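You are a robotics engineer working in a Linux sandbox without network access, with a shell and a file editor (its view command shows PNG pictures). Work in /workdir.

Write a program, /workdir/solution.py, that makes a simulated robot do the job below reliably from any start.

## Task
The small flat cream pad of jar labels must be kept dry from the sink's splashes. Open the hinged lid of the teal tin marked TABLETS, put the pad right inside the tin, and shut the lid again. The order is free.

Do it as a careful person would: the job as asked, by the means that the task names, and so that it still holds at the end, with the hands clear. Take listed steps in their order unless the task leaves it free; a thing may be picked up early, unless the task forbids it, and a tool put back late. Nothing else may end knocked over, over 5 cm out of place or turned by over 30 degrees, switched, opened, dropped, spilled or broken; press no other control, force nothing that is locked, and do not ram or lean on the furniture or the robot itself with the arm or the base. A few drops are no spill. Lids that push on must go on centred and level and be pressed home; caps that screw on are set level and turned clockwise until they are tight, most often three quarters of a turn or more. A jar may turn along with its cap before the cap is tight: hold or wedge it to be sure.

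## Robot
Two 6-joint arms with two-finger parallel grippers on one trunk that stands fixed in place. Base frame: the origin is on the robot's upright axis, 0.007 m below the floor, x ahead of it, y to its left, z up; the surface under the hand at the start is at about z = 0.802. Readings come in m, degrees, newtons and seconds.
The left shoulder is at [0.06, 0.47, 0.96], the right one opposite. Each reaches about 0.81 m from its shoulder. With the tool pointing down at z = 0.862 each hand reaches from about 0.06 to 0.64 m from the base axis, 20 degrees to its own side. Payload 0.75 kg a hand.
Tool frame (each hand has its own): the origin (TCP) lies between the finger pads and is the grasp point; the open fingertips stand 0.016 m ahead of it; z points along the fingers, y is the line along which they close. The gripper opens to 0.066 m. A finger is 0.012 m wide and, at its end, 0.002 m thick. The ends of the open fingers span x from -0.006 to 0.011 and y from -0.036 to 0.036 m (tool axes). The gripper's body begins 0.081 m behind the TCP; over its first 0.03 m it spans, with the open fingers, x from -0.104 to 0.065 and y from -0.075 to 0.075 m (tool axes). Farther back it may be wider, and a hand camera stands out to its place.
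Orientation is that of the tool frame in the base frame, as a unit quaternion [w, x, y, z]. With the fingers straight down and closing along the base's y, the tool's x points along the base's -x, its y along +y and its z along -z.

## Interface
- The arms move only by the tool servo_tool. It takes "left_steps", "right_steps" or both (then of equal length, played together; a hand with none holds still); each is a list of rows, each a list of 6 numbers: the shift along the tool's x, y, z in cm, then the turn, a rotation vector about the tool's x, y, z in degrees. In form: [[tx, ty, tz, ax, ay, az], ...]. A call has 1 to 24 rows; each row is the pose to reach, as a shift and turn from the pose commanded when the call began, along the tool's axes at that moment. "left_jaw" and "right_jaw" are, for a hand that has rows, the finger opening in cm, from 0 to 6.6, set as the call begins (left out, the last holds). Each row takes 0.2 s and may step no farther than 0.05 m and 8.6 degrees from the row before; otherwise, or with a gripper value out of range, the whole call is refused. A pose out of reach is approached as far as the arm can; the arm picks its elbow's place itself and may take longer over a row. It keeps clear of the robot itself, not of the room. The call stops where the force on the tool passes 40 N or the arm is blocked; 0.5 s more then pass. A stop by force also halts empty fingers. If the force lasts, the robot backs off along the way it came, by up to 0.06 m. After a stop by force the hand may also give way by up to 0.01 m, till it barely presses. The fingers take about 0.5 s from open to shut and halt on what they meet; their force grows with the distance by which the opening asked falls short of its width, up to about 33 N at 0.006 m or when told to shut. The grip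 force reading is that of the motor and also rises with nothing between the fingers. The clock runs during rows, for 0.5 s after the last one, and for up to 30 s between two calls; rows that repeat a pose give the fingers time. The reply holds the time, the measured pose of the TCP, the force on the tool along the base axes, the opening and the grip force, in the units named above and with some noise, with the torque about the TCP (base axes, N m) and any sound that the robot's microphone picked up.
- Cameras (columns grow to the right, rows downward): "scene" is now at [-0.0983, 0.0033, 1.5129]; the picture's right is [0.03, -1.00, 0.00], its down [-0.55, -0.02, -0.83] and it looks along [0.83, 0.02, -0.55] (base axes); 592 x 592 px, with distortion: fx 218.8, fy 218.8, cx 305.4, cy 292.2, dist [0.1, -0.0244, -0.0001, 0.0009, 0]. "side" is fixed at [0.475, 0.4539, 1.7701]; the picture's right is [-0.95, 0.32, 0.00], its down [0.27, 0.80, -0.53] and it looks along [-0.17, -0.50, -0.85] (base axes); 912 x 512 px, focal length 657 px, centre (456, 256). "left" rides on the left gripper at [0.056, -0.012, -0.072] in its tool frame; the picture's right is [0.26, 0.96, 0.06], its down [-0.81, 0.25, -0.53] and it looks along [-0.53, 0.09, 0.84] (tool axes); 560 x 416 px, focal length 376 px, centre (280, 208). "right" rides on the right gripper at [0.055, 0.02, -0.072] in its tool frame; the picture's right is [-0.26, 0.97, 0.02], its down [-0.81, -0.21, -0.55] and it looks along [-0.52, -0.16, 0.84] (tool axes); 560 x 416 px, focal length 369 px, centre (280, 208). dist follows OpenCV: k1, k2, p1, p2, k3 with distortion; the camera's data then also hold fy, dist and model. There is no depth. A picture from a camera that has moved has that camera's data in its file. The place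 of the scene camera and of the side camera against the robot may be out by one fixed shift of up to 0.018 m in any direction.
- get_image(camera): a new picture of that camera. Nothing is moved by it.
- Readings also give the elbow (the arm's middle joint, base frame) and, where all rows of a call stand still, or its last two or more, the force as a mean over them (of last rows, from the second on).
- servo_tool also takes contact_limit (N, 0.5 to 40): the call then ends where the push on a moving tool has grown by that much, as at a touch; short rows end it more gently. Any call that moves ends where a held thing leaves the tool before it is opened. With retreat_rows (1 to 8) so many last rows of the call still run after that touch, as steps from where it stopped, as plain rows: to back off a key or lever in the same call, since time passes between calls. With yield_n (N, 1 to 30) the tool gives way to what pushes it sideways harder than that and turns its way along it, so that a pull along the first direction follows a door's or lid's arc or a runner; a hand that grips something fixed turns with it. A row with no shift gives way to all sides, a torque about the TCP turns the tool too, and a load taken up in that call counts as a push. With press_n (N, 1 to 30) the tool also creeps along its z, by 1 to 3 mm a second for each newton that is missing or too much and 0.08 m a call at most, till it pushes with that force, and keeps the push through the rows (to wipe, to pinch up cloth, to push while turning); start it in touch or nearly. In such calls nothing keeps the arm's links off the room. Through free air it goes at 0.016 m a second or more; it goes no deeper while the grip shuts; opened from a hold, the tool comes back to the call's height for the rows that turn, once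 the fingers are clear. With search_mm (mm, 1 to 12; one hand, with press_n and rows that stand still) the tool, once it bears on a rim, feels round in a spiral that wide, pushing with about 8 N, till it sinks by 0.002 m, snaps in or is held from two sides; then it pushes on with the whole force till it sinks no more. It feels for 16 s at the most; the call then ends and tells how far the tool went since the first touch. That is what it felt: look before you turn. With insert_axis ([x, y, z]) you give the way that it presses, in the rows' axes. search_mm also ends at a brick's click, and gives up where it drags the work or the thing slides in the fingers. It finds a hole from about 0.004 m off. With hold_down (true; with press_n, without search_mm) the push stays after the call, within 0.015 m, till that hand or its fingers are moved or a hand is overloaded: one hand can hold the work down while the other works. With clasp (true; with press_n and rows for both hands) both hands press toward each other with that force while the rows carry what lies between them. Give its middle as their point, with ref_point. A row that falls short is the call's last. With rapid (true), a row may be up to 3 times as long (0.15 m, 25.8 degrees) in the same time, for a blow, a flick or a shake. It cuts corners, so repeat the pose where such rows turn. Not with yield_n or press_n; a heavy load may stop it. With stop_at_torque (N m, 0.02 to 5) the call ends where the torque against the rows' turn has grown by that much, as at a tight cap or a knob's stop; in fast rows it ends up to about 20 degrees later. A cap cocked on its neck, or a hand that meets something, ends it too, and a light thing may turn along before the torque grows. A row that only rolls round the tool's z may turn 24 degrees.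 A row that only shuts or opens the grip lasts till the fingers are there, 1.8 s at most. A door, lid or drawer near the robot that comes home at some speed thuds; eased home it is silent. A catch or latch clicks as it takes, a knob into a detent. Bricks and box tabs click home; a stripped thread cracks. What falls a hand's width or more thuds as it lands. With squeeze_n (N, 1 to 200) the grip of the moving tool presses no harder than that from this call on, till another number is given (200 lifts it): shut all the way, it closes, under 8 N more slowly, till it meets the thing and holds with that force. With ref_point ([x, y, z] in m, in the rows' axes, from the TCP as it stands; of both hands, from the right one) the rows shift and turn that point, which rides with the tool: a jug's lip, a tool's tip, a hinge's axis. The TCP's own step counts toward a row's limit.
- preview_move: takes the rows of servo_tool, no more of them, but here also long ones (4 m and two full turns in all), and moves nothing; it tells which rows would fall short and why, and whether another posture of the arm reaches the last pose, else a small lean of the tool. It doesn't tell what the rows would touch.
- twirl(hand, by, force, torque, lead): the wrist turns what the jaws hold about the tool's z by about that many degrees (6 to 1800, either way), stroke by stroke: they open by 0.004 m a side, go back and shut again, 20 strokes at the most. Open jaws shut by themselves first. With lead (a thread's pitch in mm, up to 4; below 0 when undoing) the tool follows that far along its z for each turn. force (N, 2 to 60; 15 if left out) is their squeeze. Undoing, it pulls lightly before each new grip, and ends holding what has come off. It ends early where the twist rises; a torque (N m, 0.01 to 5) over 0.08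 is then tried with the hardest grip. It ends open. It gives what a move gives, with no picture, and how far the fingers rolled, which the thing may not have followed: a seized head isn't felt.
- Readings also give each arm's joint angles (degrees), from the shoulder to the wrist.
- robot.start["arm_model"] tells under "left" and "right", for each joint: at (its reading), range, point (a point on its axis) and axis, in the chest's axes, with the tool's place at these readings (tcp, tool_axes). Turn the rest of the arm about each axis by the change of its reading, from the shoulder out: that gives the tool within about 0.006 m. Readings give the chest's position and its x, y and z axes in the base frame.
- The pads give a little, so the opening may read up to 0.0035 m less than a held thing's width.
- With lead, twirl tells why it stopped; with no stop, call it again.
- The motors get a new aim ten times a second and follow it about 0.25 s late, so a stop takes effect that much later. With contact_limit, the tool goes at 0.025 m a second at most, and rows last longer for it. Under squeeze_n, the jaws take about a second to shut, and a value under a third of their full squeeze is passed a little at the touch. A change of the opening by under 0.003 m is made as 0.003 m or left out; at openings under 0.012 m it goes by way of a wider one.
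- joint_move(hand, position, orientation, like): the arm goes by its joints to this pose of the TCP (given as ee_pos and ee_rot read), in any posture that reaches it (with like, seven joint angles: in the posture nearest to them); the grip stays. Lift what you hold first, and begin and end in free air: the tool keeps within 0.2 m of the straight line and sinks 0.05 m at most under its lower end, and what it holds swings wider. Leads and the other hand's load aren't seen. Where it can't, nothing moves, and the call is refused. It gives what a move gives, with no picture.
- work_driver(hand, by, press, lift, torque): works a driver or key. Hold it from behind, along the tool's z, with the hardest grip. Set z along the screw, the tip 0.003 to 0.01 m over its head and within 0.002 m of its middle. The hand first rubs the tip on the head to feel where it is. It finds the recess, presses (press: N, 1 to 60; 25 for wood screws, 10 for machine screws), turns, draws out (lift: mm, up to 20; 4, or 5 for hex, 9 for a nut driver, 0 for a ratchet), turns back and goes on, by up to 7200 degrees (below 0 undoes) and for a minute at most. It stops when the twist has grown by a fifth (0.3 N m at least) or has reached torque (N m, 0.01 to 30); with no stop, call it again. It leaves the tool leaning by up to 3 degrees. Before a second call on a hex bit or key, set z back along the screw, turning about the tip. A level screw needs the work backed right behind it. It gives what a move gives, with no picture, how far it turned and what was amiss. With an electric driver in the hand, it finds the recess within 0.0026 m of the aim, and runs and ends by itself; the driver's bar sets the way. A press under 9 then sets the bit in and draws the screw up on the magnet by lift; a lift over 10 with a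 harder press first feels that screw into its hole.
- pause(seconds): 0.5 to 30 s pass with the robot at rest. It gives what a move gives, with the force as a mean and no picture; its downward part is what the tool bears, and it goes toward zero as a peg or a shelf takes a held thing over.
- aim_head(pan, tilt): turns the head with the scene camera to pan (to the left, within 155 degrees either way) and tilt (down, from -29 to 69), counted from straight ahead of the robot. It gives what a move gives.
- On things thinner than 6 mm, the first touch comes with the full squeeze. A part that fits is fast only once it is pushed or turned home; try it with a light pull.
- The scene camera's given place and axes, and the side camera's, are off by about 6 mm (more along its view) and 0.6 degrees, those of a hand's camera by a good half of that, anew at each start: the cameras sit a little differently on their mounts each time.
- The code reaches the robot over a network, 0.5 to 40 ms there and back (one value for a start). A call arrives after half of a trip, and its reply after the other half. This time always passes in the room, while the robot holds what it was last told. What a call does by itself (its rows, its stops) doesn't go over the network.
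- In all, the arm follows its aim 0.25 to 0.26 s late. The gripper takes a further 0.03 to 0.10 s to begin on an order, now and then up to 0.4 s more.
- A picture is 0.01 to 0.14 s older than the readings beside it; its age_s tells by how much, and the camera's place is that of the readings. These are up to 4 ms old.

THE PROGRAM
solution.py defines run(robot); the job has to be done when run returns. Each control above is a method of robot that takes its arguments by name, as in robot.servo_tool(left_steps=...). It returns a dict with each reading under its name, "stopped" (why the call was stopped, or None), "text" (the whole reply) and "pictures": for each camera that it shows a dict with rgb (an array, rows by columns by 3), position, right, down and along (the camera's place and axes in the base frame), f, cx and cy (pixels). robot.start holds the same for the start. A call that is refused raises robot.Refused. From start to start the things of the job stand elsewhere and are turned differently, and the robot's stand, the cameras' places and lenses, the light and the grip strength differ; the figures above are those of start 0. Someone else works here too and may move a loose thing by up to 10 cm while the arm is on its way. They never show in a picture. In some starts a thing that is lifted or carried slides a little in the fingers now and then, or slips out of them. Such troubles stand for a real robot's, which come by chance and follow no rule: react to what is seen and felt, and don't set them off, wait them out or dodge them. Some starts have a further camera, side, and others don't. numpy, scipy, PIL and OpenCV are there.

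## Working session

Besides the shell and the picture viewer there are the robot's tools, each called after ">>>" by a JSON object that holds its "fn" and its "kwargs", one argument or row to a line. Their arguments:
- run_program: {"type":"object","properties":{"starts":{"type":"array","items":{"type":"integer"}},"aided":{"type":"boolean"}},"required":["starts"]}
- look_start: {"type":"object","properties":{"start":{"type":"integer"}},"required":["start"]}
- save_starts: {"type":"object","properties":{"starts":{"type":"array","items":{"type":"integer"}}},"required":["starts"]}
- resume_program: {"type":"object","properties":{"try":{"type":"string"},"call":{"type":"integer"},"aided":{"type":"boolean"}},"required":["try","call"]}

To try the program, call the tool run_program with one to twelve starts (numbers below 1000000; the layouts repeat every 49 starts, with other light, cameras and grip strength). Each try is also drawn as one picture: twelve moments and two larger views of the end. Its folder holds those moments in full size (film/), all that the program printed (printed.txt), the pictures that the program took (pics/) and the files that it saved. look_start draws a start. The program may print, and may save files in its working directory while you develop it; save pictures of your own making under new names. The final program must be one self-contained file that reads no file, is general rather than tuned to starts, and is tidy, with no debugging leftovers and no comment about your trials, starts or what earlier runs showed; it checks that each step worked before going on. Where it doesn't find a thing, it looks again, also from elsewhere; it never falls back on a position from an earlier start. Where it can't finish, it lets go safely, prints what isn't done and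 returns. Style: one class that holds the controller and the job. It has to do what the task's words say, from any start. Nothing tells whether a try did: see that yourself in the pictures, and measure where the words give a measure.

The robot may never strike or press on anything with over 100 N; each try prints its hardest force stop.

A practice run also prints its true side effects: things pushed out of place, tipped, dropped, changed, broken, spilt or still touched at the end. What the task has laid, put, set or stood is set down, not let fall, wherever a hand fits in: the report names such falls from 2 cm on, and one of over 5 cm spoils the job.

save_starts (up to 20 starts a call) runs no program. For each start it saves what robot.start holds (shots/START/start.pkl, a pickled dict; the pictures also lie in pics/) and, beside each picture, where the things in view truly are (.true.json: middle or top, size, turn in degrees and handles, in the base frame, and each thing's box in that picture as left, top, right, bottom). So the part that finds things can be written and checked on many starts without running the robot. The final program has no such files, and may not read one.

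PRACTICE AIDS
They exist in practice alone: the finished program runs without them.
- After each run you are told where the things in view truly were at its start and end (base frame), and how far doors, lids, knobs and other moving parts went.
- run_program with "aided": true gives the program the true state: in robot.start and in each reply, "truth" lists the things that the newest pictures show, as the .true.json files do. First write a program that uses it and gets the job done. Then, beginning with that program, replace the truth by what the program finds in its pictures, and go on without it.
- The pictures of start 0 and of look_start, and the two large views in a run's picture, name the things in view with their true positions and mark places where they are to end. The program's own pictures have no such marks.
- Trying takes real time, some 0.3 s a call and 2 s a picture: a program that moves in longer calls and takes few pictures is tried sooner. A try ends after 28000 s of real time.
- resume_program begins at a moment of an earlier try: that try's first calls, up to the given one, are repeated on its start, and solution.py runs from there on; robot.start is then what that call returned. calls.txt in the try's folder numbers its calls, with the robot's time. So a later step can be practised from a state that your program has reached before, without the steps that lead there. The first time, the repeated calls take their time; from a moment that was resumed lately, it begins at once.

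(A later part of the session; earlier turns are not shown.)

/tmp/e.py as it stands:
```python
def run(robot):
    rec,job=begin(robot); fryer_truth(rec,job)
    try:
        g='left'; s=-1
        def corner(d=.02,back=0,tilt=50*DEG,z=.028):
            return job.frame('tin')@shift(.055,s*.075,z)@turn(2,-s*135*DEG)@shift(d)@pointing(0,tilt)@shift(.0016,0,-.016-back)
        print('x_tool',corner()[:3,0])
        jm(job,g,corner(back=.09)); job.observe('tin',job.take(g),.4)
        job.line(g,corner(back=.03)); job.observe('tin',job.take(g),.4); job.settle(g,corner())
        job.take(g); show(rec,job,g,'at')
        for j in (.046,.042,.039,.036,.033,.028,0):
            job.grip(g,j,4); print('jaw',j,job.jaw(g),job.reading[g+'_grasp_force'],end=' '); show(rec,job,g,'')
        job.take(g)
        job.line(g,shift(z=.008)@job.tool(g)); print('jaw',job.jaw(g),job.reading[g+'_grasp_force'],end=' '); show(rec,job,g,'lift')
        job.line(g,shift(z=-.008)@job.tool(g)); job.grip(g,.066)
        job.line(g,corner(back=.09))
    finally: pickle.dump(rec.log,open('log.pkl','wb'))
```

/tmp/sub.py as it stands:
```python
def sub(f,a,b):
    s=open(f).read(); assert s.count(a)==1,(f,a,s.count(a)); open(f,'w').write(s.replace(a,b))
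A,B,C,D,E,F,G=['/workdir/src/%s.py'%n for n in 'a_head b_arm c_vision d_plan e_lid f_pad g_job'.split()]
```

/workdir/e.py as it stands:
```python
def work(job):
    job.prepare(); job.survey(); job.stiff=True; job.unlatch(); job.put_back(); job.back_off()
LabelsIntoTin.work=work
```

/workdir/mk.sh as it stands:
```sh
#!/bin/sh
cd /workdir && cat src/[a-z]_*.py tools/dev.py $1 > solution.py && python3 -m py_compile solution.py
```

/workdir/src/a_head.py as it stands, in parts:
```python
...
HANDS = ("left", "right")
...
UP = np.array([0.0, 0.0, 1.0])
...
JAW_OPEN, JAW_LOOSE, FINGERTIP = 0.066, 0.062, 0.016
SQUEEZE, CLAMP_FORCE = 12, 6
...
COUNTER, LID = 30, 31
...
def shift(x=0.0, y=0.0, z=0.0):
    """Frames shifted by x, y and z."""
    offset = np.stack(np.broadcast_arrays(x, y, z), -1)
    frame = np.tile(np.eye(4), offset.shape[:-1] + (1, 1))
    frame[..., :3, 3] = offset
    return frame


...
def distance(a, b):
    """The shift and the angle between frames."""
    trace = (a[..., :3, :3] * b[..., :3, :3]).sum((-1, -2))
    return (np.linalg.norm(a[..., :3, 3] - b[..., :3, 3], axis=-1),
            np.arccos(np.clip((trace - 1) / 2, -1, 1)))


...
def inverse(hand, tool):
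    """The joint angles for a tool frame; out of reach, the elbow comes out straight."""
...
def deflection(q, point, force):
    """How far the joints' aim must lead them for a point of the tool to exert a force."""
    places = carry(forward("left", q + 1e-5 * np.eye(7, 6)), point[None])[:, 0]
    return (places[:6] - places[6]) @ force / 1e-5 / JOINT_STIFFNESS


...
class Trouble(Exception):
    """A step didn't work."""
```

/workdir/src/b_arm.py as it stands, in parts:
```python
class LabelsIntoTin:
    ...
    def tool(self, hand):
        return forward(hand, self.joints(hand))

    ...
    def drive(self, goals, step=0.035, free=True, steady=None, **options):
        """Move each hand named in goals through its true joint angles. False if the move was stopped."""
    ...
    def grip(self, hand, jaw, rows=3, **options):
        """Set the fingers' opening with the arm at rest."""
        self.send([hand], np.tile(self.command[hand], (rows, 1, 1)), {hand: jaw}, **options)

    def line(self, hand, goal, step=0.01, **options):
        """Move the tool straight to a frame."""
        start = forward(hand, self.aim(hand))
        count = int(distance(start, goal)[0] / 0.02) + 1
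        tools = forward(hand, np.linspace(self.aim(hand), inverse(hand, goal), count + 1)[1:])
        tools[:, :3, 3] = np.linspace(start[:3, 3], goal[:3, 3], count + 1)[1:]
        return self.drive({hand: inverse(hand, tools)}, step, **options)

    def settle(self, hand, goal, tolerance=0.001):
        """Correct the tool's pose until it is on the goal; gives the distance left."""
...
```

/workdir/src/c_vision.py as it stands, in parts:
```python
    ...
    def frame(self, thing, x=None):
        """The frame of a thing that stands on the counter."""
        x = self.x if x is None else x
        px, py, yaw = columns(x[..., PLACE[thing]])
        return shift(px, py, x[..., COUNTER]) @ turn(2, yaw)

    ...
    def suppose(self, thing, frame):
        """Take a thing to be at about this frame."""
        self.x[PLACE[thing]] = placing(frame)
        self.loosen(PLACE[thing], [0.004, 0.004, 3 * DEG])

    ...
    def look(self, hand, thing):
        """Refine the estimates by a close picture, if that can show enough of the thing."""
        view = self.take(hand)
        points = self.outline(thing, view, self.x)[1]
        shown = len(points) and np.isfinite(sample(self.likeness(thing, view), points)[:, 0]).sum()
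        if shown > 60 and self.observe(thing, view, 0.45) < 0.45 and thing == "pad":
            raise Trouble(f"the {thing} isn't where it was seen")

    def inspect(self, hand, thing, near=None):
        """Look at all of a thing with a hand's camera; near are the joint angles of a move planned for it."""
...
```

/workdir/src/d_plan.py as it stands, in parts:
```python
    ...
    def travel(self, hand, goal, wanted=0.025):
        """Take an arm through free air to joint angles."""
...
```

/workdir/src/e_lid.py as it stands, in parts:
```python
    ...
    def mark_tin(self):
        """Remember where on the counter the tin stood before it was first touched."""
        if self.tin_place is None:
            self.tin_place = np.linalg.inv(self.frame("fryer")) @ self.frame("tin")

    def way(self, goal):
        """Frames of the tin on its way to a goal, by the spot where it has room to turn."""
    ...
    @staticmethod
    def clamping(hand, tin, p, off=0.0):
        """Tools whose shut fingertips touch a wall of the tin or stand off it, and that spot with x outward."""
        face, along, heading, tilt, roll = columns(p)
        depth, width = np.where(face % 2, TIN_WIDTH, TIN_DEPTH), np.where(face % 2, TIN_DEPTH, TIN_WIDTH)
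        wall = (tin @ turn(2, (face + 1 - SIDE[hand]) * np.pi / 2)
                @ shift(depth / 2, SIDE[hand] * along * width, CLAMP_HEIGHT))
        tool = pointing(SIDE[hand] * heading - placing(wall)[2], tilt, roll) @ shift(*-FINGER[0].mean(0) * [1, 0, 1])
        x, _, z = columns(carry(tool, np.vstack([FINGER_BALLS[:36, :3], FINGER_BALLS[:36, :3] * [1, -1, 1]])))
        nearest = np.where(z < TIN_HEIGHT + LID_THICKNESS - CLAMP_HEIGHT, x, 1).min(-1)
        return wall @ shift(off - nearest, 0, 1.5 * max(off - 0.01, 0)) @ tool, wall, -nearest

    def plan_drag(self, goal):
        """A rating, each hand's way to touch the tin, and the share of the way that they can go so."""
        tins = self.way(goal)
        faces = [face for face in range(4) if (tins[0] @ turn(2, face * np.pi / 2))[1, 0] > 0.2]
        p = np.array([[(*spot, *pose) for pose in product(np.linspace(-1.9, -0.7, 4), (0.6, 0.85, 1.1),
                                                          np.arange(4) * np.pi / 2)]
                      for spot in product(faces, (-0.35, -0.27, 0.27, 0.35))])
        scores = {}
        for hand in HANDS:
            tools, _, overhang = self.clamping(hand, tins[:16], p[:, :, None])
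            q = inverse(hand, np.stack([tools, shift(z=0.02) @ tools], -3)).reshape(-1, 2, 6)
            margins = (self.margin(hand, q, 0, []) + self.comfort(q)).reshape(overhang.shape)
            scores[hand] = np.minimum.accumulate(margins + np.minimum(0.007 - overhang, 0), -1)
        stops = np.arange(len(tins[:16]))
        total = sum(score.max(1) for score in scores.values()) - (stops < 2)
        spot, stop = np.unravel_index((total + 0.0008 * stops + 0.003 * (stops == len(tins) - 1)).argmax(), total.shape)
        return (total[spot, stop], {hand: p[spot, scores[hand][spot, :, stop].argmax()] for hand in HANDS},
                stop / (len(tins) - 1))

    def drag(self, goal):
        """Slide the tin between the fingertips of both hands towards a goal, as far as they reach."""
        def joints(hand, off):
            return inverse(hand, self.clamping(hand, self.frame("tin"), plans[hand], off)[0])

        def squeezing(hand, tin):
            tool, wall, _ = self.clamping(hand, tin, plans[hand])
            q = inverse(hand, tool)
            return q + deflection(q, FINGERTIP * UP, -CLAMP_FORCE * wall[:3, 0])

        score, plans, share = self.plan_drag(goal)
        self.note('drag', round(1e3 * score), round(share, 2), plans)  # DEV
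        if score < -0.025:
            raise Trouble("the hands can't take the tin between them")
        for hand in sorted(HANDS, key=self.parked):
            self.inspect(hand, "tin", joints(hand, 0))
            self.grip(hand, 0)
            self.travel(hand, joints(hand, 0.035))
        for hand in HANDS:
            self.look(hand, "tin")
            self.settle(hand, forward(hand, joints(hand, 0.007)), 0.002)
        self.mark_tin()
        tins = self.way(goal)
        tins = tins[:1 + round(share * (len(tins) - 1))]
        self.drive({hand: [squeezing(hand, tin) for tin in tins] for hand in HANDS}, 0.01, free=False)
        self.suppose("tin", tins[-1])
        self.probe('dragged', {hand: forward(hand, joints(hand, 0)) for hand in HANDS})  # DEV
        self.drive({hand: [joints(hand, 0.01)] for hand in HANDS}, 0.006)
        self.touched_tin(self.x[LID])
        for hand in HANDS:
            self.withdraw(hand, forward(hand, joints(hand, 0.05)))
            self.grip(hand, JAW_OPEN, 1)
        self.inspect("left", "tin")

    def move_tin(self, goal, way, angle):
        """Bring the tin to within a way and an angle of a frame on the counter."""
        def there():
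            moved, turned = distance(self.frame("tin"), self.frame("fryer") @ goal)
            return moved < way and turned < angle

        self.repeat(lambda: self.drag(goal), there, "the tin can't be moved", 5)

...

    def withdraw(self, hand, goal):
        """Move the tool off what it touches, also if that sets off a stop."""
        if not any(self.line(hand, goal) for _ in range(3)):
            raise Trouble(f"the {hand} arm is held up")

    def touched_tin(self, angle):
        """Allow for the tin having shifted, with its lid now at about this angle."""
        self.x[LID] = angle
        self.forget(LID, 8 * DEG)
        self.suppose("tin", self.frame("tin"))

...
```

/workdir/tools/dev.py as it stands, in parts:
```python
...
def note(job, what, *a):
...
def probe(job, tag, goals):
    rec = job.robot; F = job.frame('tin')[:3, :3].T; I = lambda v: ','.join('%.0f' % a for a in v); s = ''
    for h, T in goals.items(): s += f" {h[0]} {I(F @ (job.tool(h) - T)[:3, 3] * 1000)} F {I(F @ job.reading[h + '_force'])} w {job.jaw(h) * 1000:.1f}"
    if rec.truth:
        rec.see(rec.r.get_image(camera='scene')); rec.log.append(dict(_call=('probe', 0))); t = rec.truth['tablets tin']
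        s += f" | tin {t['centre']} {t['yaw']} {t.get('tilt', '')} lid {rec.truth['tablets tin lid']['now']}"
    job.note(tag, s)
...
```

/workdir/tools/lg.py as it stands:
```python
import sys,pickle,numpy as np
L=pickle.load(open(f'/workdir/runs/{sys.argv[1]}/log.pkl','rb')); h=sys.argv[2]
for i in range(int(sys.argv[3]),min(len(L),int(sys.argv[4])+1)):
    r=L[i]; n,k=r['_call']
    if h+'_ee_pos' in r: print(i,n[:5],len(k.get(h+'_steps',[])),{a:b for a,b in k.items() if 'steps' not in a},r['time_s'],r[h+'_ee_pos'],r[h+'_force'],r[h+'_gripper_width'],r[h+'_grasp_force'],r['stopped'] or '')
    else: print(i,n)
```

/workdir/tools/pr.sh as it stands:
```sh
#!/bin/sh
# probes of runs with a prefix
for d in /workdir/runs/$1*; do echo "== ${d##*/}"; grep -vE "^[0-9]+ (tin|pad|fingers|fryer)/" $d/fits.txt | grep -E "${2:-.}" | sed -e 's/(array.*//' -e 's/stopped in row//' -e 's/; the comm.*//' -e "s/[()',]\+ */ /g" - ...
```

>>> {"fn": "run_program", "kwargs": {
  "starts": [6,8,10,27],
  "aided": true
}}

```text
start 6: the program crashed; ended at 44 s after 27 calls; force stops 3, the hardest at 40 N; side effects: tablet tin was pushed out of place; fryer right is still touched; picture: runs/043_start6/film.png
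truly, at the start (base frame, m): tablets tin lid middle [0.455, 0.043, 0.961], turned to -0.0 degrees (shut 0.0, open 100.0); pad of jar labels middle [0.489, 0.196, 0.91], turned -87.0 degrees; tablets tin middle [0.454, 0.043, 0.932], turned 111.0 degrees; right fryer dial middle [0.612, 0.129, 1.154], turned to 0.0 degrees (shut 0.0, open 240.0); left fryer dial middle [0.598, 0.304, 1.154], turned to 0.0 degrees (shut 0.0, open 240.0); right fryer drawer middle [0.654, 0.133, 0.984], slid to 0.0 (shut 0.0, open 0.2)
truly, at the end (base frame, m): tablets tin lid middle [0.429, 0.051, 0.961], turned to -0.0 degrees (shut 0.0, open 100.0); pad of jar labels middle [0.489, 0.196, 0.91], turned -87.0 degrees; tablets tin middle [0.429, 0.051, 0.932], turned 32.0 degrees; dishwasher tablet middle [0.374, 0.047, 0.918], turned 121.0 degrees; dishwasher tablet middle [0.402, 0.007, 0.918], turned 127.0 degrees; right fryer drawer middle [0.656, 0.132, 0.984], slid to -0.0 (shut 0.0, open 0.2); right fryer dial middle [0.614, 0.128, 1.154], turned to 0.0 degrees (shut 0.0, open 240.0); left fryer drawer middle [0.64, 0.306, 0.984], slid to 0.0 (shut 0.0, open 0.2); left fryer dial middle [0.598, 0.303, 1.154], turned to 0.0 degrees (shut 0.0, open 240.0); air fryer middle [0.741, 0.227, 1.059], turned -85.0 degrees
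truly, parts that move: tablets tin lid turns from 0 (shut) to 100 (open) degrees: -0 at the start, -0 to -0 on the way, -0 at the end; right fryer dial turns from 0 (shut) to 240 (open) degrees: 0 at the start, 0 to 0 on the way, 0 at the end; left fryer dial turns from 0 (shut) to 240 (open) degrees: 0 at the start, 0 to 0 on the way, 0 at the end; right fryer drawer slides from 0 (shut) to 200 (open) mm: 0 at the start, 0 to 0 on the way, -0 at the end; left fryer drawer slides from 0 (shut) to 200 (open) mm: 0 at the start, 0 to 0 on the way, 0 at the end
Traceback (most recent call last):
  File "solution.py", line 1528, in run
    try: LabelsIntoTin(rec).work()
         ~~~~~~~~~~~~~~~~~~~~~~~^^
  File "solution.py", line 1532, in work
    job.prepare(); job.survey(); job.stiff=True; job.unlatch(); job.put_back(); job.back_off()
                                                 ~~~~~~~~~~~^^
  File "solution.py", line 1411, in unlatch
    self.move_tin(shift(*RIM_SPOT) @ turn(2, -np.pi / 2), 0.02, 8 * DEG)
    ~~~~~~~~~~~~~^^^^^^^^^^^^^^^^^^^^^^^^^^^^^^^^^^^^^^^^^^^^^^^^^^^^^^^
  File "solution.py", line 1007, in move_tin
    self.repeat(lambda: self.drag(goal), there, "the tin can't be moved", 5)
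    ~~~~~~~~~~~^^^^^^^^^^^^^^^^^^^^^^^^^^^^^^^^^^^^^^^^^^^^^^^^^^^^^^^^^^^^^
  File "solution.py", line 1438, in repeat
    step()
    ~~~~^^
  File "solution.py", line 1007, in <lambda>
    self.repeat(lambda: self.drag(goal), there, "the tin can't be moved", 5)
                        ~~~~~~~~~^^^^^^
  File "solution.py", line 997, in drag
    self.withdraw(hand, forward(hand, joints(hand, 0.05)))
    ~~~~~~~~~~~~~^^^^^^^^^^^^^^^^^^^^^^^^^^^^^^^^^^^^^^^^^
  File "solution.py", line 1123, in withdraw
    raise Trouble(f"the {hand} arm is held up")
<run_path>.Trouble: the left arm is held up

start 8: the program ran to its end; ended at 158 s after 106 calls; force stops 0; side effects: none; picture: runs/043_start8/film.png
truly, at the start (base frame, m): tablets tin lid middle [0.517, -0.067, 0.968], turned to -0.0 degrees (shut 0.0, open 100.0); pad of jar labels middle [0.524, 0.116, 0.918], turned -106.0 degrees; tablets tin middle [0.516, -0.066, 0.94], turned 54.0 degrees
truly, at the end (base frame, m): tablets tin lid middle [0.502, -0.088, 0.975], turned to 6.4 degrees (shut 0.0, open 100.0); pad of jar labels middle [0.524, 0.116, 0.918], turned -106.0 degrees; tablets tin middle [0.501, -0.088, 0.94], turned 53.0 degrees
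truly, parts that move: tablets tin lid turns from 0 (shut) to 100 (open) degrees: -0 at the start, -0 to 7.8 on the way, 6.4 at the end; right fryer dial turns from 0 (shut) to 240 (open) degrees: 0 at the start, 0 to 0 on the way, 0 at the end; right fryer drawer slides from 0 (shut) to 200 (open) mm: -0 at the start, -0 to -0 on the way, -0 at the end; left fryer dial turns from 0 (shut) to 240 (open) degrees: 0 at the start, 0 to 0 on the way, 0 at the end; left fryer drawer slides from 0 (shut) to 200 (open) mm: 0 at the start, 0 to 0 on the way, 0 at the end

start 10: the program crashed; ended at 50 s after 30 calls; force stops 5, the hardest at 42 N; side effects: tablet tin was pushed out of place; tablet tin lid is still touched; picture: runs/043_start10/film.png
truly, at the start (base frame, m): tablets tin lid middle [0.49, -0.015, 0.959], turned to -0.0 degrees (shut 0.0, open 100.0); pad of jar labels middle [0.391, 0.134, 0.908], turned 28.0 degrees; tablets tin middle [0.49, -0.016, 0.93], turned -176.0 degrees; left fryer dial middle [0.597, 0.242, 1.153], turned to 0.0 degrees (shut 0.0, open 240.0); right fryer dial middle [0.596, 0.067, 1.153], turned to 0.0 degrees (shut 0.0, open 240.0)
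truly, at the end (base frame, m): tablets tin lid middle [0.5, -0.004, 0.981], turned to -0.0 degrees (shut 0.0, open 100.0); pad of jar labels middle [0.391, 0.134, 0.908], turned 28.0 degrees; tablets tin middle [0.491, -0.005, 0.954], turned -179.0 degrees; dishwasher tablet middle [0.441, -0.028, 0.957], turned -90.0 degrees; dishwasher tablet middle [0.488, -0.028, 0.941], turned -85.0 degrees; right fryer drawer middle [0.639, 0.067, 0.982], slid to -0.0 (shut 0.0, open 0.2); right fryer dial middle [0.597, 0.068, 1.153], turned to 0.0 degrees (shut 0.0, open 240.0); left fryer drawer middle [0.64, 0.242, 0.982], slid to 0.0 (shut 0.0, open 0.2); left fryer dial middle [0.598, 0.243, 1.153], turned to 0.0 degrees (shut 0.0, open 240.0); air fryer middle [0.732, 0.154, 1.058], turned -90.0 degrees
truly, parts that move: tablets tin lid turns from 0 (shut) to 100 (open) degrees: -0 at the start, -0 to -0 on the way, -0 at the end; left fryer dial turns from 0 (shut) to 240 (open) degrees: 0 at the start, 0 to 0 on the way, 0 at the end; right fryer dial turns from 0 (shut) to 240 (open) degrees: 0 at the start, 0 to 0 on the way, 0 at the end; right fryer drawer slides from 0 (shut) to 200 (open) mm: 0 at the start, 0 to 0 on the way, -0 at the end; left fryer drawer slides from 0 (shut) to 200 (open) mm: 0 at the start, 0 to 0 on the way, 0 at the end; hot tap turns from 0 (shut) to 80 (open) degrees: 0 at the start, 0 to 0 on the way, 0 at the end
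Traceback (most recent call last):
  File "solution.py", line 1528, in run
    try: LabelsIntoTin(rec).work()
         ~~~~~~~~~~~~~~~~~~~~~~~^^
  File "solution.py", line 1532, in work
    job.prepare(); job.survey(); job.stiff=True; job.unlatch(); job.put_back(); job.back_off()
                                                 ~~~~~~~~~~~^^
  File "solution.py", line 1411, in unlatch
    self.move_tin(shift(*RIM_SPOT) @ turn(2, -np.pi / 2), 0.02, 8 * DEG)
    ~~~~~~~~~~~~~^^^^^^^^^^^^^^^^^^^^^^^^^^^^^^^^^^^^^^^^^^^^^^^^^^^^^^^
  File "solution.py", line 1007, in move_tin
    self.repeat(lambda: self.drag(goal), there, "the tin can't be moved", 5)
    ~~~~~~~~~~~^^^^^^^^^^^^^^^^^^^^^^^^^^^^^^^^^^^^^^^^^^^^^^^^^^^^^^^^^^^^^
  File "solution.py", line 1438, in repeat
    step()
    ~~~~^^
  File "solution.py", line 1007, in <lambda>
    self.repeat(lambda: self.drag(goal), there, "the tin can't be moved", 5)
                        ~~~~~~~~~^^^^^^
  File "solution.py", line 997, in drag
    self.withdraw(hand, forward(hand, joints(hand, 0.05)))
    ~~~~~~~~~~~~~^^^^^^^^^^^^^^^^^^^^^^^^^^^^^^^^^^^^^^^^^
  File "solution.py", line 1123, in withdraw
    raise Trouble(f"the {hand} arm is held up")
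<run_path>.Trouble: the right arm is held up

start 27: the program ran to its end; ended at 220 s after 148 calls; force stops 0; side effects: none; picture: runs/043_start27/film.png
truly, at the start (base frame, m): tablets tin lid middle [0.529, -0.09, 0.972], turned to -0.0 degrees (shut 0.0, open 100.0); pad of jar labels middle [0.497, 0.12, 0.921], turned 154.0 degrees; tablets tin middle [0.528, -0.09, 0.943], turned 71.0 degrees; right fryer dial middle [0.65, -0.011, 1.166], turned to 0.0 degrees (shut 0.0, open 240.0)
truly, at the end (base frame, m): tablets tin lid middle [0.526, -0.087, 0.975], turned to 2.6 degrees (shut 0.0, open 100.0); pad of jar labels middle [0.497, 0.12, 0.921], turned 154.0 degrees; tablets tin middle [0.525, -0.086, 0.943], turned 71.0 degrees
truly, parts that move: tablets tin lid turns from 0 (shut) to 100 (open) degrees: -0 at the start, -0 to 7.4 on the way, 2.6 at the end; right fryer dial turns from 0 (shut) to 240 (open) degrees: 0 at the start, 0 to 0 on the way, 0 at the end; right fryer drawer slides from 0 (shut) to 200 (open) mm: 0 at the start, 0 to 0 on the way, 0 at the end; left fryer dial turns from 0 (shut) to 240 (open) degrees: 0 at the start, 0 to 0 on the way, 0 at the end; left fryer drawer slides from 0 (shut) to 200 (open) mm: 0 at the start, 0 to 0 on the way, 0 at the end; hot tap turns from 0 (shut) to 80 (open) degrees: 0 at the start, 0 to 0 on the way, 0 at the end
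```

```bash
cd /workdir && tools/pr.sh 043 "drag|STOP|TROU|release|calls" | sed -e 's/{ left.*//'
```

```text
== 043_start10
8 drag 0 0.48 
23 STOP 2 right hand : the force on the tool passed its limit [5.8 -8.8 -0.5] [5.9 4.6 6.1]
24 dragged l -4 -8 -2 F -8 7 -0 w 0.0 r 30 -0 -2 F -4 -6 6 w 0.0 | tin [0.497 -0.006 0.93] -178.0 0 lid -0.0
25 STOP 6 right hand : the force on the tool passed its limit [-3.5 3.3 -1.6] [7.7 4.1 3.8]
28 STOP 6 right hand : the force on the tool passed its limit [-3.2 5.0 -2.8] [2.9 1.4 4.2]
29 STOP 6 right hand : the force on the tool passed its limit [-1.5 2.8 -2.2] [3.8 2.8 3.8]
30 STOP 6 right hand : the force on the tool passed its limit [-2.6 2.6 -0.7] [5.5 4.0 4.6]
31 calls 81 s cpu 4
== 043_start27
9 drag -5 0.88 
30 dragged l -4 2 -5 F -18 -13 1 w 0.0 r -2 -1 0 F -5 12 -2 w 0.0 | tin [0.429 -0.067 0.943] -4.0 0 lid -0.0
37 drag -1 1.0 
52 dragged l -2 1 -1 F -19 -15 1 w 0.0 r 2 2 -1 F 17 -15 0 w 0.0 | tin [0.437 -0.103 0.943] 1.0 0 lid -0.0
59 release the catch right [-129 -4] 
90 STOP 5 left hand : the held thing left the tool
98 drag -4 0.88 
115 dragged l -1 -2 2 F -27 10 0 w 0.0 r 1 -1 1 F -10 -11 -3 w 0.0 | tin [0.5 -0.072 0.943] 67.0 0 lid 3.3
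122 drag -2 1.0 
137 dragged l 2 4 3 F -22 13 -3 w 0.0 r -3 -0 0 F -14 -19 -1 w 0.0 | tin [0.526 -0.086 0.944] 70.0 0 lid 2.6
149 calls 316 s cpu 15
== 043_start6
8 drag 0 0.69 
23 dragged l -2 3 1 F -16 -7 -1 w 0.0 r 2 1 -1 F 11 -19 2 w 0.0 | tin [0.43 0.053 0.932] 32.0 0 lid -0.0
25 STOP 8 left hand : the force on the tool passed its limit a [13.6 -5.1 5.8] [-0.1 1.6 -0.6]
26 STOP 4 left hand : the force on the tool passed its limit a [7.9 -1.9 6.8] [0.5 1.2 -0.3]
27 STOP 4 left hand : the force on the tool passed its limit a [-5.4 2.2 0.1] [1.2 0.1 0.2]
28 calls 69 s cpu 5
== 043_start8
9 drag -4 1.0 
25 dragged l -4 4 -3 F -28 -15 1 w 0.0 r -0 2 -1 F 3 16 -1 w 0.0 | tin [0.493 -0.176 0.94] -1.0 0 lid -0.0
32 release the catch right [-129 -9] 
53 STOP 2 left hand : the held thing left the tool
67 STOP 6 left hand : the held thing left the tool
75 drag -4 1.0 
94 dragged l -1 -3 -1 F -30 1 1 w 0.0 r -1 -2 1 F -7 -17 -4 w 0.0 | tin [0.502 -0.088 0.94] 53.0 0 lid 6.4
107 calls 235 s cpu 9
```

```bash
cd /workdir && cut -c1-220 runs/043_start10/fits.txt; ls runs/043_start10/film; python3 tools/lg.py 043_start10 right 14 30
```

```text
0 fingers/left [0.68, 0.68, 0.68] mount [-0.2 -0.5  1. ]
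1 fingers/right [0.74, 0.74, 0.74] mount [1.6 1.7 1. ]
4 fryer/scene [0.72, 0.72] at 0.595 0.155 -1 z0 0.909 lid 0.0
4 tin/scene [0.96, 0.96, 0.93] at 0.485 -0.014 93 z0 0.909 lid 1.0
4 pad/scene [1.0] at 0.387 0.138 28 z0 0.910 lid 0.9
6 tin/left [0.71, 0.71, 0.71] at 0.485 -0.014 93 z0 0.907 lid 1.0 rel [4. 2. 2.]
6 tin/left [0.72, 0.72, 0.3] at 0.485 -0.016 93 z0 0.905 lid 1.0 rel [-0.  0.  0.]
8 pad/left [1.0] at 0.386 0.138 28 z0 0.908 lid 0.8 rel [ 1. -0. -2.]
8 drag 0 0.48 {'left': array([ 0.  ,  0.35, -1.5 ,  0.85,  0.  ]), 'right': array([ 0.  ,  0.35, -1.5 ,  0.85,  0.  ])}
10 tin/left [0.72, 0.72, 0.72] at 0.486 -0.014 93 z0 0.907 lid 0.9 rel [ 1. -0.  1.]
10 tin/left [0.71, 0.22, 0.27] at 0.484 -0.020 93 z0 0.905 lid 1.0 rel [ 0. -0.  0.]
14 tin/right [0.68, 0.68, 0.68] at 0.489 -0.011 94 z0 0.909 lid 0.9 rel [1. 2. 8.]
14 tin/right [0.33, 0.33, 0.68] at 0.489 -0.009 94 z0 0.909 lid 0.8 rel [ 0.  0. -0.]
17 tin/left [0.68, 0.68, 0.68] at 0.488 -0.011 94 z0 0.906 lid 1.0 rel [ 2.  1. -1.]
19 tin/right [0.78, 0.79, 0.78] at 0.489 -0.010 95 z0 0.906 lid 1.0 rel [ 1.  3. -3.]
23 STOP stopped in row 2 (right hand): the force on the tool passed its limit  [5.8, -8.8, -0.5] [5.9, 4.6, 6.1]
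24 dragged  l -4,-8,-2 F -8,7,-0 w 0.0 r 30,-0,-2 F -4,-6,6 w 0.0 | tin [0.497, -0.006, 0.93] -178.0 0 lid -0.0
25 STOP stopped in row 6 (right hand): the force on the tool passed its limit  [-3.5, 3.3, -1.6] [7.7, 4.1, 3.8]
28 STOP stopped in row 6 (right hand): the force on the tool passed its limit  [-3.2, 5.0, -2.8] [2.9, 1.4, 4.2]
29 STOP stopped in row 6 (right hand): the force on the tool passed its limit  [-1.5, 2.8, -2.2] [3.8, 2.8, 3.8]
30 STOP stopped in row 6 (right hand): the force on the tool passed its limit  [-2.6, 2.6, -0.7] [5.5, 4.0, 4.6]
31 calls 81 s cpu 4
00_0s.png
01_6s.png
02_7s.png
03_13s.png
04_19s.png
05_25s.png
06_25s.png
07_31s.png
08_39s.png
09_40s.png
10_47s.png
11_50s.png
14 get_image
15 servo 3 {'right_jaw': 0} 27.3 [0.4728, -0.1556, 1.0362] [-14.3, -8.8, -5.5] 0.0 22.8 
16 servo 7 {} 29.4 [0.4371, -0.1179, 0.9866] [2.0, 0.2, 6.1] 0.0 24.0 
17 get_image
18 servo 0 {} 31.4 [0.4373, -0.1179, 0.9859] [-2.5, -0.4, 3.3] 0.0 22.9 
19 get_image
20 servo 6 {} 33.3 [0.4363, -0.0927, 0.9568] [-10.1, -7.6, 1.7] 0.0 22.7 
21 servo 1 {} 34.0 [0.4361, -0.0909, 0.953] [2.9, 1.2, 5.5] 0.0 22.8 
22 servo 24 {} 39.3 [0.4115, -0.0671, 0.9518] [-15.2, -8.8, -0.9] 0.0 23.2 
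23 servo 2 {} 40.5 [0.4089, -0.0599, 0.9516] [5.9, 4.6, 6.1] 0.0 0.0 stopped in row 2 (right hand): the force on the tool passed its limit at 42 N (the readings are from after the stop); the commanded pose is now the measured one
24 probe
25 servo 7 {} 42.1 [0.4089, -0.0596, 0.9514] [7.7, 4.1, 3.8] 0.0 0.0 stopped in row 6 (right hand): the force on the tool passed its limit at 40 N (the readings are from after the stop); the commanded pose is now the measured one
26 servo 0 {} 44.3 [0.4088, -0.0594, 0.9514] [4.5, 1.8, 3.8] 0.0 0.0 
27 servo 0 {'left_jaw': 6.6} 45.4 [0.4087, -0.0594, 0.9514] [4.3, 2.5, 4.1] 0.0 0.1 
28 servo 12 {} 47.1 [0.41, -0.0597, 0.968] [2.9, 1.4, 4.2] 0.0 0.0 stopped in row 6 (right hand): the force on the tool passed its limit at 40 N (the readings are from after the stop); the commanded pose is now the measured one
29 servo 10 {} 48.6 [0.4125, -0.0586, 0.9836] [3.8, 2.8, 3.8] 0.0 0.0 stopped in row 6 (right hand): the force on the tool passed its limit at 40 N (the readings are from after the stop); the commanded pose is now the measured one
30 servo 10 {} 50.2 [0.4167, -0.0574, 0.998] [5.5, 4.0, 4.6] 0.0 0.1 stopped in row 6 (right hand): the force on the tool passed its limit at 40 N (the readings are from after the stop); the commanded pose is now the measured one
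```

View /workdir/runs/043_start10/film.png

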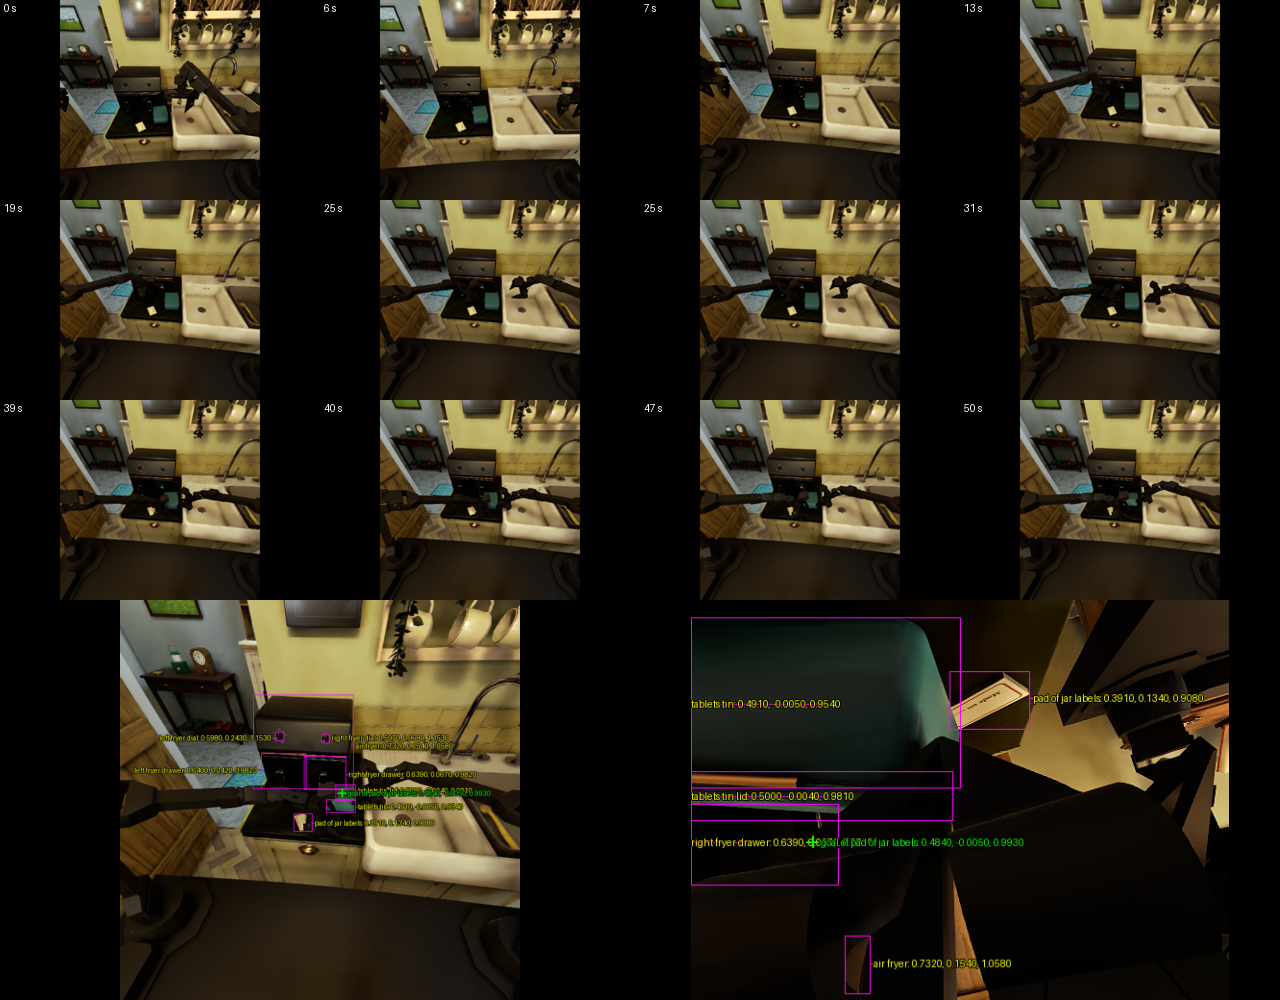

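```bash
cd /workdir && python3 - <<'EOF'
exec(open('/tmp/sub.py').read())
sub(E,'''    def clamping(hand, tin, p, off=0.0):
        """Tools whose shut fingertips touch a wall of the tin or stand off it, and that spot with x outward."""''','''    def clamping(hand, tin, p):
        """Tools whose shut fingers touch a wall of the tin, its outward normal, and their tips' distance from it."""''')
sub(E,'''wall @ shift(off - nearest, 0, 1.5 * max(off - 0.01, 0)) @ tool, wall, -nearest''','''wall @ shift(-nearest) @ tool, wall[..., :3, 0], -nearest''')
sub(E,'np.stack([tools, shift(z=0.02) @ tools], -3)','np.stack([tools, tools @ shift(z=-0.04)], -3)')
s=open(E).read()
a=s.index('    def drag(self'); b=s.index('    def move_tin(self')
s=s[:a]+'''    def drag(self, goal):
        """Slide the tin between the fingertips of both hands towards a goal, as far as they reach."""
        def standing_off(hand, back):
            return self.clamping(hand, self.frame("tin"), plans[hand])[0] @ shift(z=-back)

        def squeezing(hand, tins):
            tools, outward, _ = self.clamping(hand, tins, plans[hand])
            path = inverse(hand, shift(*(self.tool(hand) - tools[0])[:2, 3]) @ tools)
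            return [q + deflection(q, FINGERTIP * UP, -CLAMP_FORCE * normal) for q, normal in zip(path, outward)]

        score, plans, share = self.plan_drag(goal)
        self.note('drag', round(1e3 * score), round(share, 2), plans)  # DEV
        if score < -0.025:
            raise Trouble("the hands can't take the tin between them")
        for hand in sorted(HANDS, key=self.parked):
            self.inspect(hand, "tin", inverse(hand, standing_off(hand, 0)))
            self.grip(hand, 0)
            self.travel(hand, inverse(hand, standing_off(hand, 0.04)))
        for hand in HANDS:
            self.look(hand, "tin")
            self.settle(hand, standing_off(hand, 0.006), 0.002)
        self.mark_tin()
        tins = self.way(goal)
        tins = tins[:1 + round(share * (len(tins) - 1))]
        for stretch in (tins[:1], tins[:1], tins):
            self.drive({hand: squeezing(hand, stretch) for hand in HANDS}, 0.008, free=False)
            self.probe('dragged', {hand: self.clamping(hand, stretch[-1], plans[hand])[0] for hand in HANDS})  # DEV
        misses = sum(distance(self.clamping(hand, tins, plans[hand])[0], self.tool(hand))[0] for hand in HANDS)
        self.suppose("tin", tins[misses.argmin()])
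        self.touched_tin(self.x[LID])
        self.withdraw({hand: self.tool(hand) @ shift(z=-0.04) for hand in HANDS})
        for hand in HANDS:
            self.inspect(hand, "tin")
            self.grip(hand, JAW_OPEN, 1)

'''+s[b:]
import re
s=re.sub(r'self\.withdraw\((hand|holder), (.*)\)\n',r'self.withdraw({\1: \2})\n',s)
open(E,'w').write(s)
s=open(F).read(); s=re.sub(r'self\.withdraw\((hand|holder), (.*)\)\n',r'self.withdraw({\1: \2})\n',s); open(F,'w').write(s)
sub(E,'''    def withdraw(self, hand, goal):
        """Move the tool off what it touches, also if that sets off a stop."""
        if not any(self.line(hand, goal) for _ in range(3)):
            raise Trouble(f"the {hand} arm is held up")

''','')
sub(B,'''    def line(self, hand, goal, step=0.01, **options):
        """Move the tool straight to a frame."""
''','''    def straight(self, hand, goal):
        """The joint path that takes the tool straight to a frame."""
''')
sub(B,'''        return self.drive({hand: inverse(hand, tools)}, step, **options)
''','''        return inverse(hand, tools)

    def line(self, hand, goal, step=0.01, **options):
        return self.drive({hand: self.straight(hand, goal)}, step, **options)

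    def withdraw(self, goals):
        """Move tools straight off what they touch, also if that sets off a stop."""
        for _ in range(3):
            paths = {hand: self.straight(hand, goal) for hand, goal in goals.items()}
            rows = min(map(len, paths.values()))
            if self.drive({hand: path[-rows:] for hand, path in paths.items()}, 0.01):
                return
        raise Trouble("an arm is held up")
''')
EOF
./mk.sh e.py
```

```text
(no output)
```

>>> {"fn": "run_program", "kwargs": {
  "starts": [6,10,46,16],
  "aided": true
}}

```text
start 6: the program ran to its end; ended at 250 s after 192 calls; force stops 0; side effects: tablet tin was pushed out of place; picture: runs/044_start6/film.png
truly, at the start (base frame, m): tablets tin lid middle [0.455, 0.043, 0.961], turned to -0.0 degrees (shut 0.0, open 100.0); pad of jar labels middle [0.489, 0.196, 0.91], turned -87.0 degrees; tablets tin middle [0.454, 0.043, 0.932], turned 111.0 degrees; right fryer dial middle [0.612, 0.129, 1.154], turned to 0.0 degrees (shut 0.0, open 240.0); left fryer dial middle [0.598, 0.304, 1.154], turned to 0.0 degrees (shut 0.0, open 240.0); right fryer drawer middle [0.654, 0.133, 0.984], slid to 0.0 (shut 0.0, open 0.2)
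truly, at the end (base frame, m): tablets tin lid middle [0.437, 0.052, 0.963], turned to 2.6 degrees (shut 0.0, open 100.0); pad of jar labels middle [0.489, 0.196, 0.91], turned -87.0 degrees; tablets tin middle [0.438, 0.053, 0.932], turned -61.0 degrees; left fryer dial middle [0.598, 0.304, 1.154], turned to 0.0 degrees (shut 0.0, open 240.0)
truly, parts that move: tablets tin lid turns from 0 (shut) to 100 (open) degrees: -0 at the start, -0 to 8.7 on the way, 2.6 at the end; right fryer dial turns from 0 (shut) to 240 (open) degrees: 0 at the start, 0 to 0 on the way, 0 at the end; left fryer dial turns from 0 (shut) to 240 (open) degrees: 0 at the start, 0 to 0 on the way, 0 at the end; right fryer drawer slides from 0 (shut) to 200 (open) mm: 0 at the start, 0 to 0 on the way, 0 at the end; left fryer drawer slides from 0 (shut) to 200 (open) mm: 0 at the start, 0 to 0 on the way, 0 at the end

start 10: the program crashed; ended at 50 s after 36 calls; force stops 1, the hardest at 40 N; side effects: none; picture: runs/044_start10/film.png
truly, at the start (base frame, m): tablets tin lid middle [0.49, -0.015, 0.959], turned to -0.0 degrees (shut 0.0, open 100.0); pad of jar labels middle [0.391, 0.134, 0.908], turned 28.0 degrees; tablets tin middle [0.49, -0.016, 0.93], turned -176.0 degrees; left fryer dial middle [0.597, 0.242, 1.153], turned to 0.0 degrees (shut 0.0, open 240.0); right fryer dial middle [0.596, 0.067, 1.153], turned to 0.0 degrees (shut 0.0, open 240.0)
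truly, at the end (base frame, m): tablets tin lid middle [0.496, -0.007, 0.959], turned to -0.0 degrees (shut 0.0, open 100.0); pad of jar labels middle [0.391, 0.134, 0.908], turned 28.0 degrees; tablets tin middle [0.496, -0.008, 0.93], turned -177.0 degrees; dishwasher tablet middle [0.494, 0.017, 0.917], turned -82.0 degrees; right fryer dial middle [0.596, 0.067, 1.153], turned to 0.0 degrees (shut 0.0, open 240.0); right fryer drawer middle [0.638, 0.067, 0.982], slid to -0.0 (shut 0.0, open 0.2); left fryer dial middle [0.597, 0.242, 1.153], turned to 0.0 degrees (shut 0.0, open 240.0); left fryer drawer middle [0.639, 0.242, 0.982], slid to 0.0 (shut 0.0, open 0.2); air fryer middle [0.732, 0.154, 1.058], turned -90.0 degrees
truly, parts that move: tablets tin lid turns from 0 (shut) to 100 (open) degrees: -0 at the start, -0 to -0 on the way, -0 at the end; left fryer dial turns from 0 (shut) to 240 (open) degrees: 0 at the start, 0 to 0 on the way, 0 at the end; right fryer dial turns from 0 (shut) to 240 (open) degrees: 0 at the start, 0 to 0 on the way, 0 at the end; right fryer drawer slides from 0 (shut) to 200 (open) mm: 0 at the start, 0 to 0 on the way, -0 at the end; left fryer drawer slides from 0 (shut) to 200 (open) mm: 0 at the start, 0 to 0 on the way, 0 at the end; hot tap turns from 0 (shut) to 80 (open) degrees: 0 at the start, 0 to 0 on the way, 0 at the end
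Traceback (most recent call last):
  File "solution.py", line 1536, in run
    try: LabelsIntoTin(rec).work()
         ~~~~~~~~~~~~~~~~~~~~~~~^^
  File "solution.py", line 1540, in work
    job.prepare(); job.survey(); job.stiff=True; job.unlatch(); job.put_back(); job.back_off()
                                                 ~~~~~~~~~~~^^
  File "solution.py", line 1419, in unlatch
    self.move_tin(shift(*RIM_SPOT) @ turn(2, -np.pi / 2), 0.02, 8 * DEG)
    ~~~~~~~~~~~~~^^^^^^^^^^^^^^^^^^^^^^^^^^^^^^^^^^^^^^^^^^^^^^^^^^^^^^^
  File "solution.py", line 1020, in move_tin
    self.repeat(lambda: self.drag(goal), there, "the tin can't be moved", 5)
    ~~~~~~~~~~~^^^^^^^^^^^^^^^^^^^^^^^^^^^^^^^^^^^^^^^^^^^^^^^^^^^^^^^^^^^^^
  File "solution.py", line 1446, in repeat
    step()
    ~~~~^^
  File "solution.py", line 1020, in <lambda>
    self.repeat(lambda: self.drag(goal), there, "the tin can't be moved", 5)
                        ~~~~~~~~~^^^^^^
  File "solution.py", line 1011, in drag
    self.inspect(hand, "tin")
    ~~~~~~~~~~~~^^^^^^^^^^^^^
  File "solution.py", line 783, in inspect
    raise Trouble(f"the {thing} isn't where it was seen")
<run_path>.Trouble: the tin isn't where it was seen

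start 46: the program ran to its end; ended at 356 s after 270 calls; force stops 2, the hardest at 47 N; side effects: none; picture: runs/044_start46/film.png
truly, at the start (base frame, m): tablets tin lid middle [0.472, 0.05, 0.971], turned to -0.0 degrees (shut 0.0, open 100.0); pad of jar labels middle [0.436, 0.262, 0.92], turned 170.0 degrees; tablets tin middle [0.472, 0.049, 0.942], turned -172.0 degrees; right fryer dial middle [0.58, 0.151, 1.165], turned to 0.0 degrees (shut 0.0, open 240.0); left fryer dial middle [0.567, 0.326, 1.165], turned to 0.0 degrees (shut 0.0, open 240.0); right fryer drawer middle [0.622, 0.154, 0.994], slid to 0.0 (shut 0.0, open 0.2); left fryer drawer middle [0.609, 0.329, 0.994], slid to 0.0 (shut 0.0, open 0.2); washing-up bowl middle [0.543, -0.608, 0.881], turned -88.0 degrees; air fryer middle [0.708, 0.248, 1.07], turned -86.0 degrees
truly, at the end (base frame, m): tablets tin lid middle [0.47, 0.042, 0.974], turned to 2.6 degrees (shut 0.0, open 100.0); pad of jar labels middle [0.436, 0.262, 0.92], turned 170.0 degrees; tablets tin middle [0.47, 0.042, 0.942], turned -177.0 degrees; left fryer dial middle [0.569, 0.328, 1.165], turned to 0.0 degrees (shut 0.0, open 240.0); left fryer drawer middle [0.611, 0.33, 0.994], slid to 0.0 (shut 0.0, open 0.2); right fryer dial middle [0.58, 0.153, 1.165], turned to 0.0 degrees (shut 0.0, open 240.0)
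truly, parts that move: tablets tin lid turns from 0 (shut) to 100 (open) degrees: -0 at the start, -0 to 7.3 on the way, 2.6 at the end; right fryer dial turns from 0 (shut) to 240 (open) degrees: 0 at the start, 0 to 0 on the way, 0 at the end; left fryer dial turns from 0 (shut) to 240 (open) degrees: 0 at the start, 0 to 0 on the way, 0 at the end; right fryer drawer slides from 0 (shut) to 200 (open) mm: 0 at the start, 0 to 0 on the way, 0 at the end; left fryer drawer slides from 0 (shut) to 200 (open) mm: 0 at the start, 0 to 0 on the way, 0 at the end

start 16: the program ran to its end; ended at 221 s after 164 calls; force stops 0; side effects: none; picture: runs/044_start16/film.png
truly, at the start (base frame, m): tablets tin lid middle [0.481, 0.065, 0.963], turned to 0.0 degrees (shut 0.0, open 100.0); pad of jar labels middle [0.484, 0.274, 0.912], turned -179.0 degrees; tablets tin middle [0.482, 0.064, 0.934], turned -144.0 degrees; right fryer dial middle [0.637, 0.134, 1.156], turned to 0.0 degrees (shut 0.0, open 240.0); left fryer dial middle [0.627, 0.309, 1.156], turned to 0.0 degrees (shut 0.0, open 240.0); right fryer drawer middle [0.679, 0.136, 0.986], slid to 0.0 (shut 0.0, open 0.2); left fryer drawer middle [0.669, 0.311, 0.986], slid to 0.0 (shut 0.0, open 0.2)
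truly, at the end (base frame, m): tablets tin lid middle [0.475, 0.071, 0.969], turned to 6.7 degrees (shut 0.0, open 100.0); pad of jar labels middle [0.484, 0.274, 0.912], turned -179.0 degrees; tablets tin middle [0.475, 0.071, 0.934], turned -135.0 degrees; left fryer dial middle [0.627, 0.309, 1.156], turned to 0.0 degrees (shut 0.0, open 240.0)
truly, parts that move: tablets tin lid turns from 0 (shut) to 100 (open) degrees: 0 at the start, 0 to 7.3 on the way, 6.7 at the end; right fryer dial turns from 0 (shut) to 240 (open) degrees: 0 at the start, 0 to 0 on the way, 0 at the end; left fryer dial turns from 0 (shut) to 240 (open) degrees: 0 at the start, 0 to 0 on the way, 0 at the end; right fryer drawer slides from 0 (shut) to 200 (open) mm: 0 at the start, 0 to 0 on the way, 0 at the end; left fryer drawer slides from 0 (shut) to 200 (open) mm: 0 at the start, 0 to 0 on the way, 0 at the end
```

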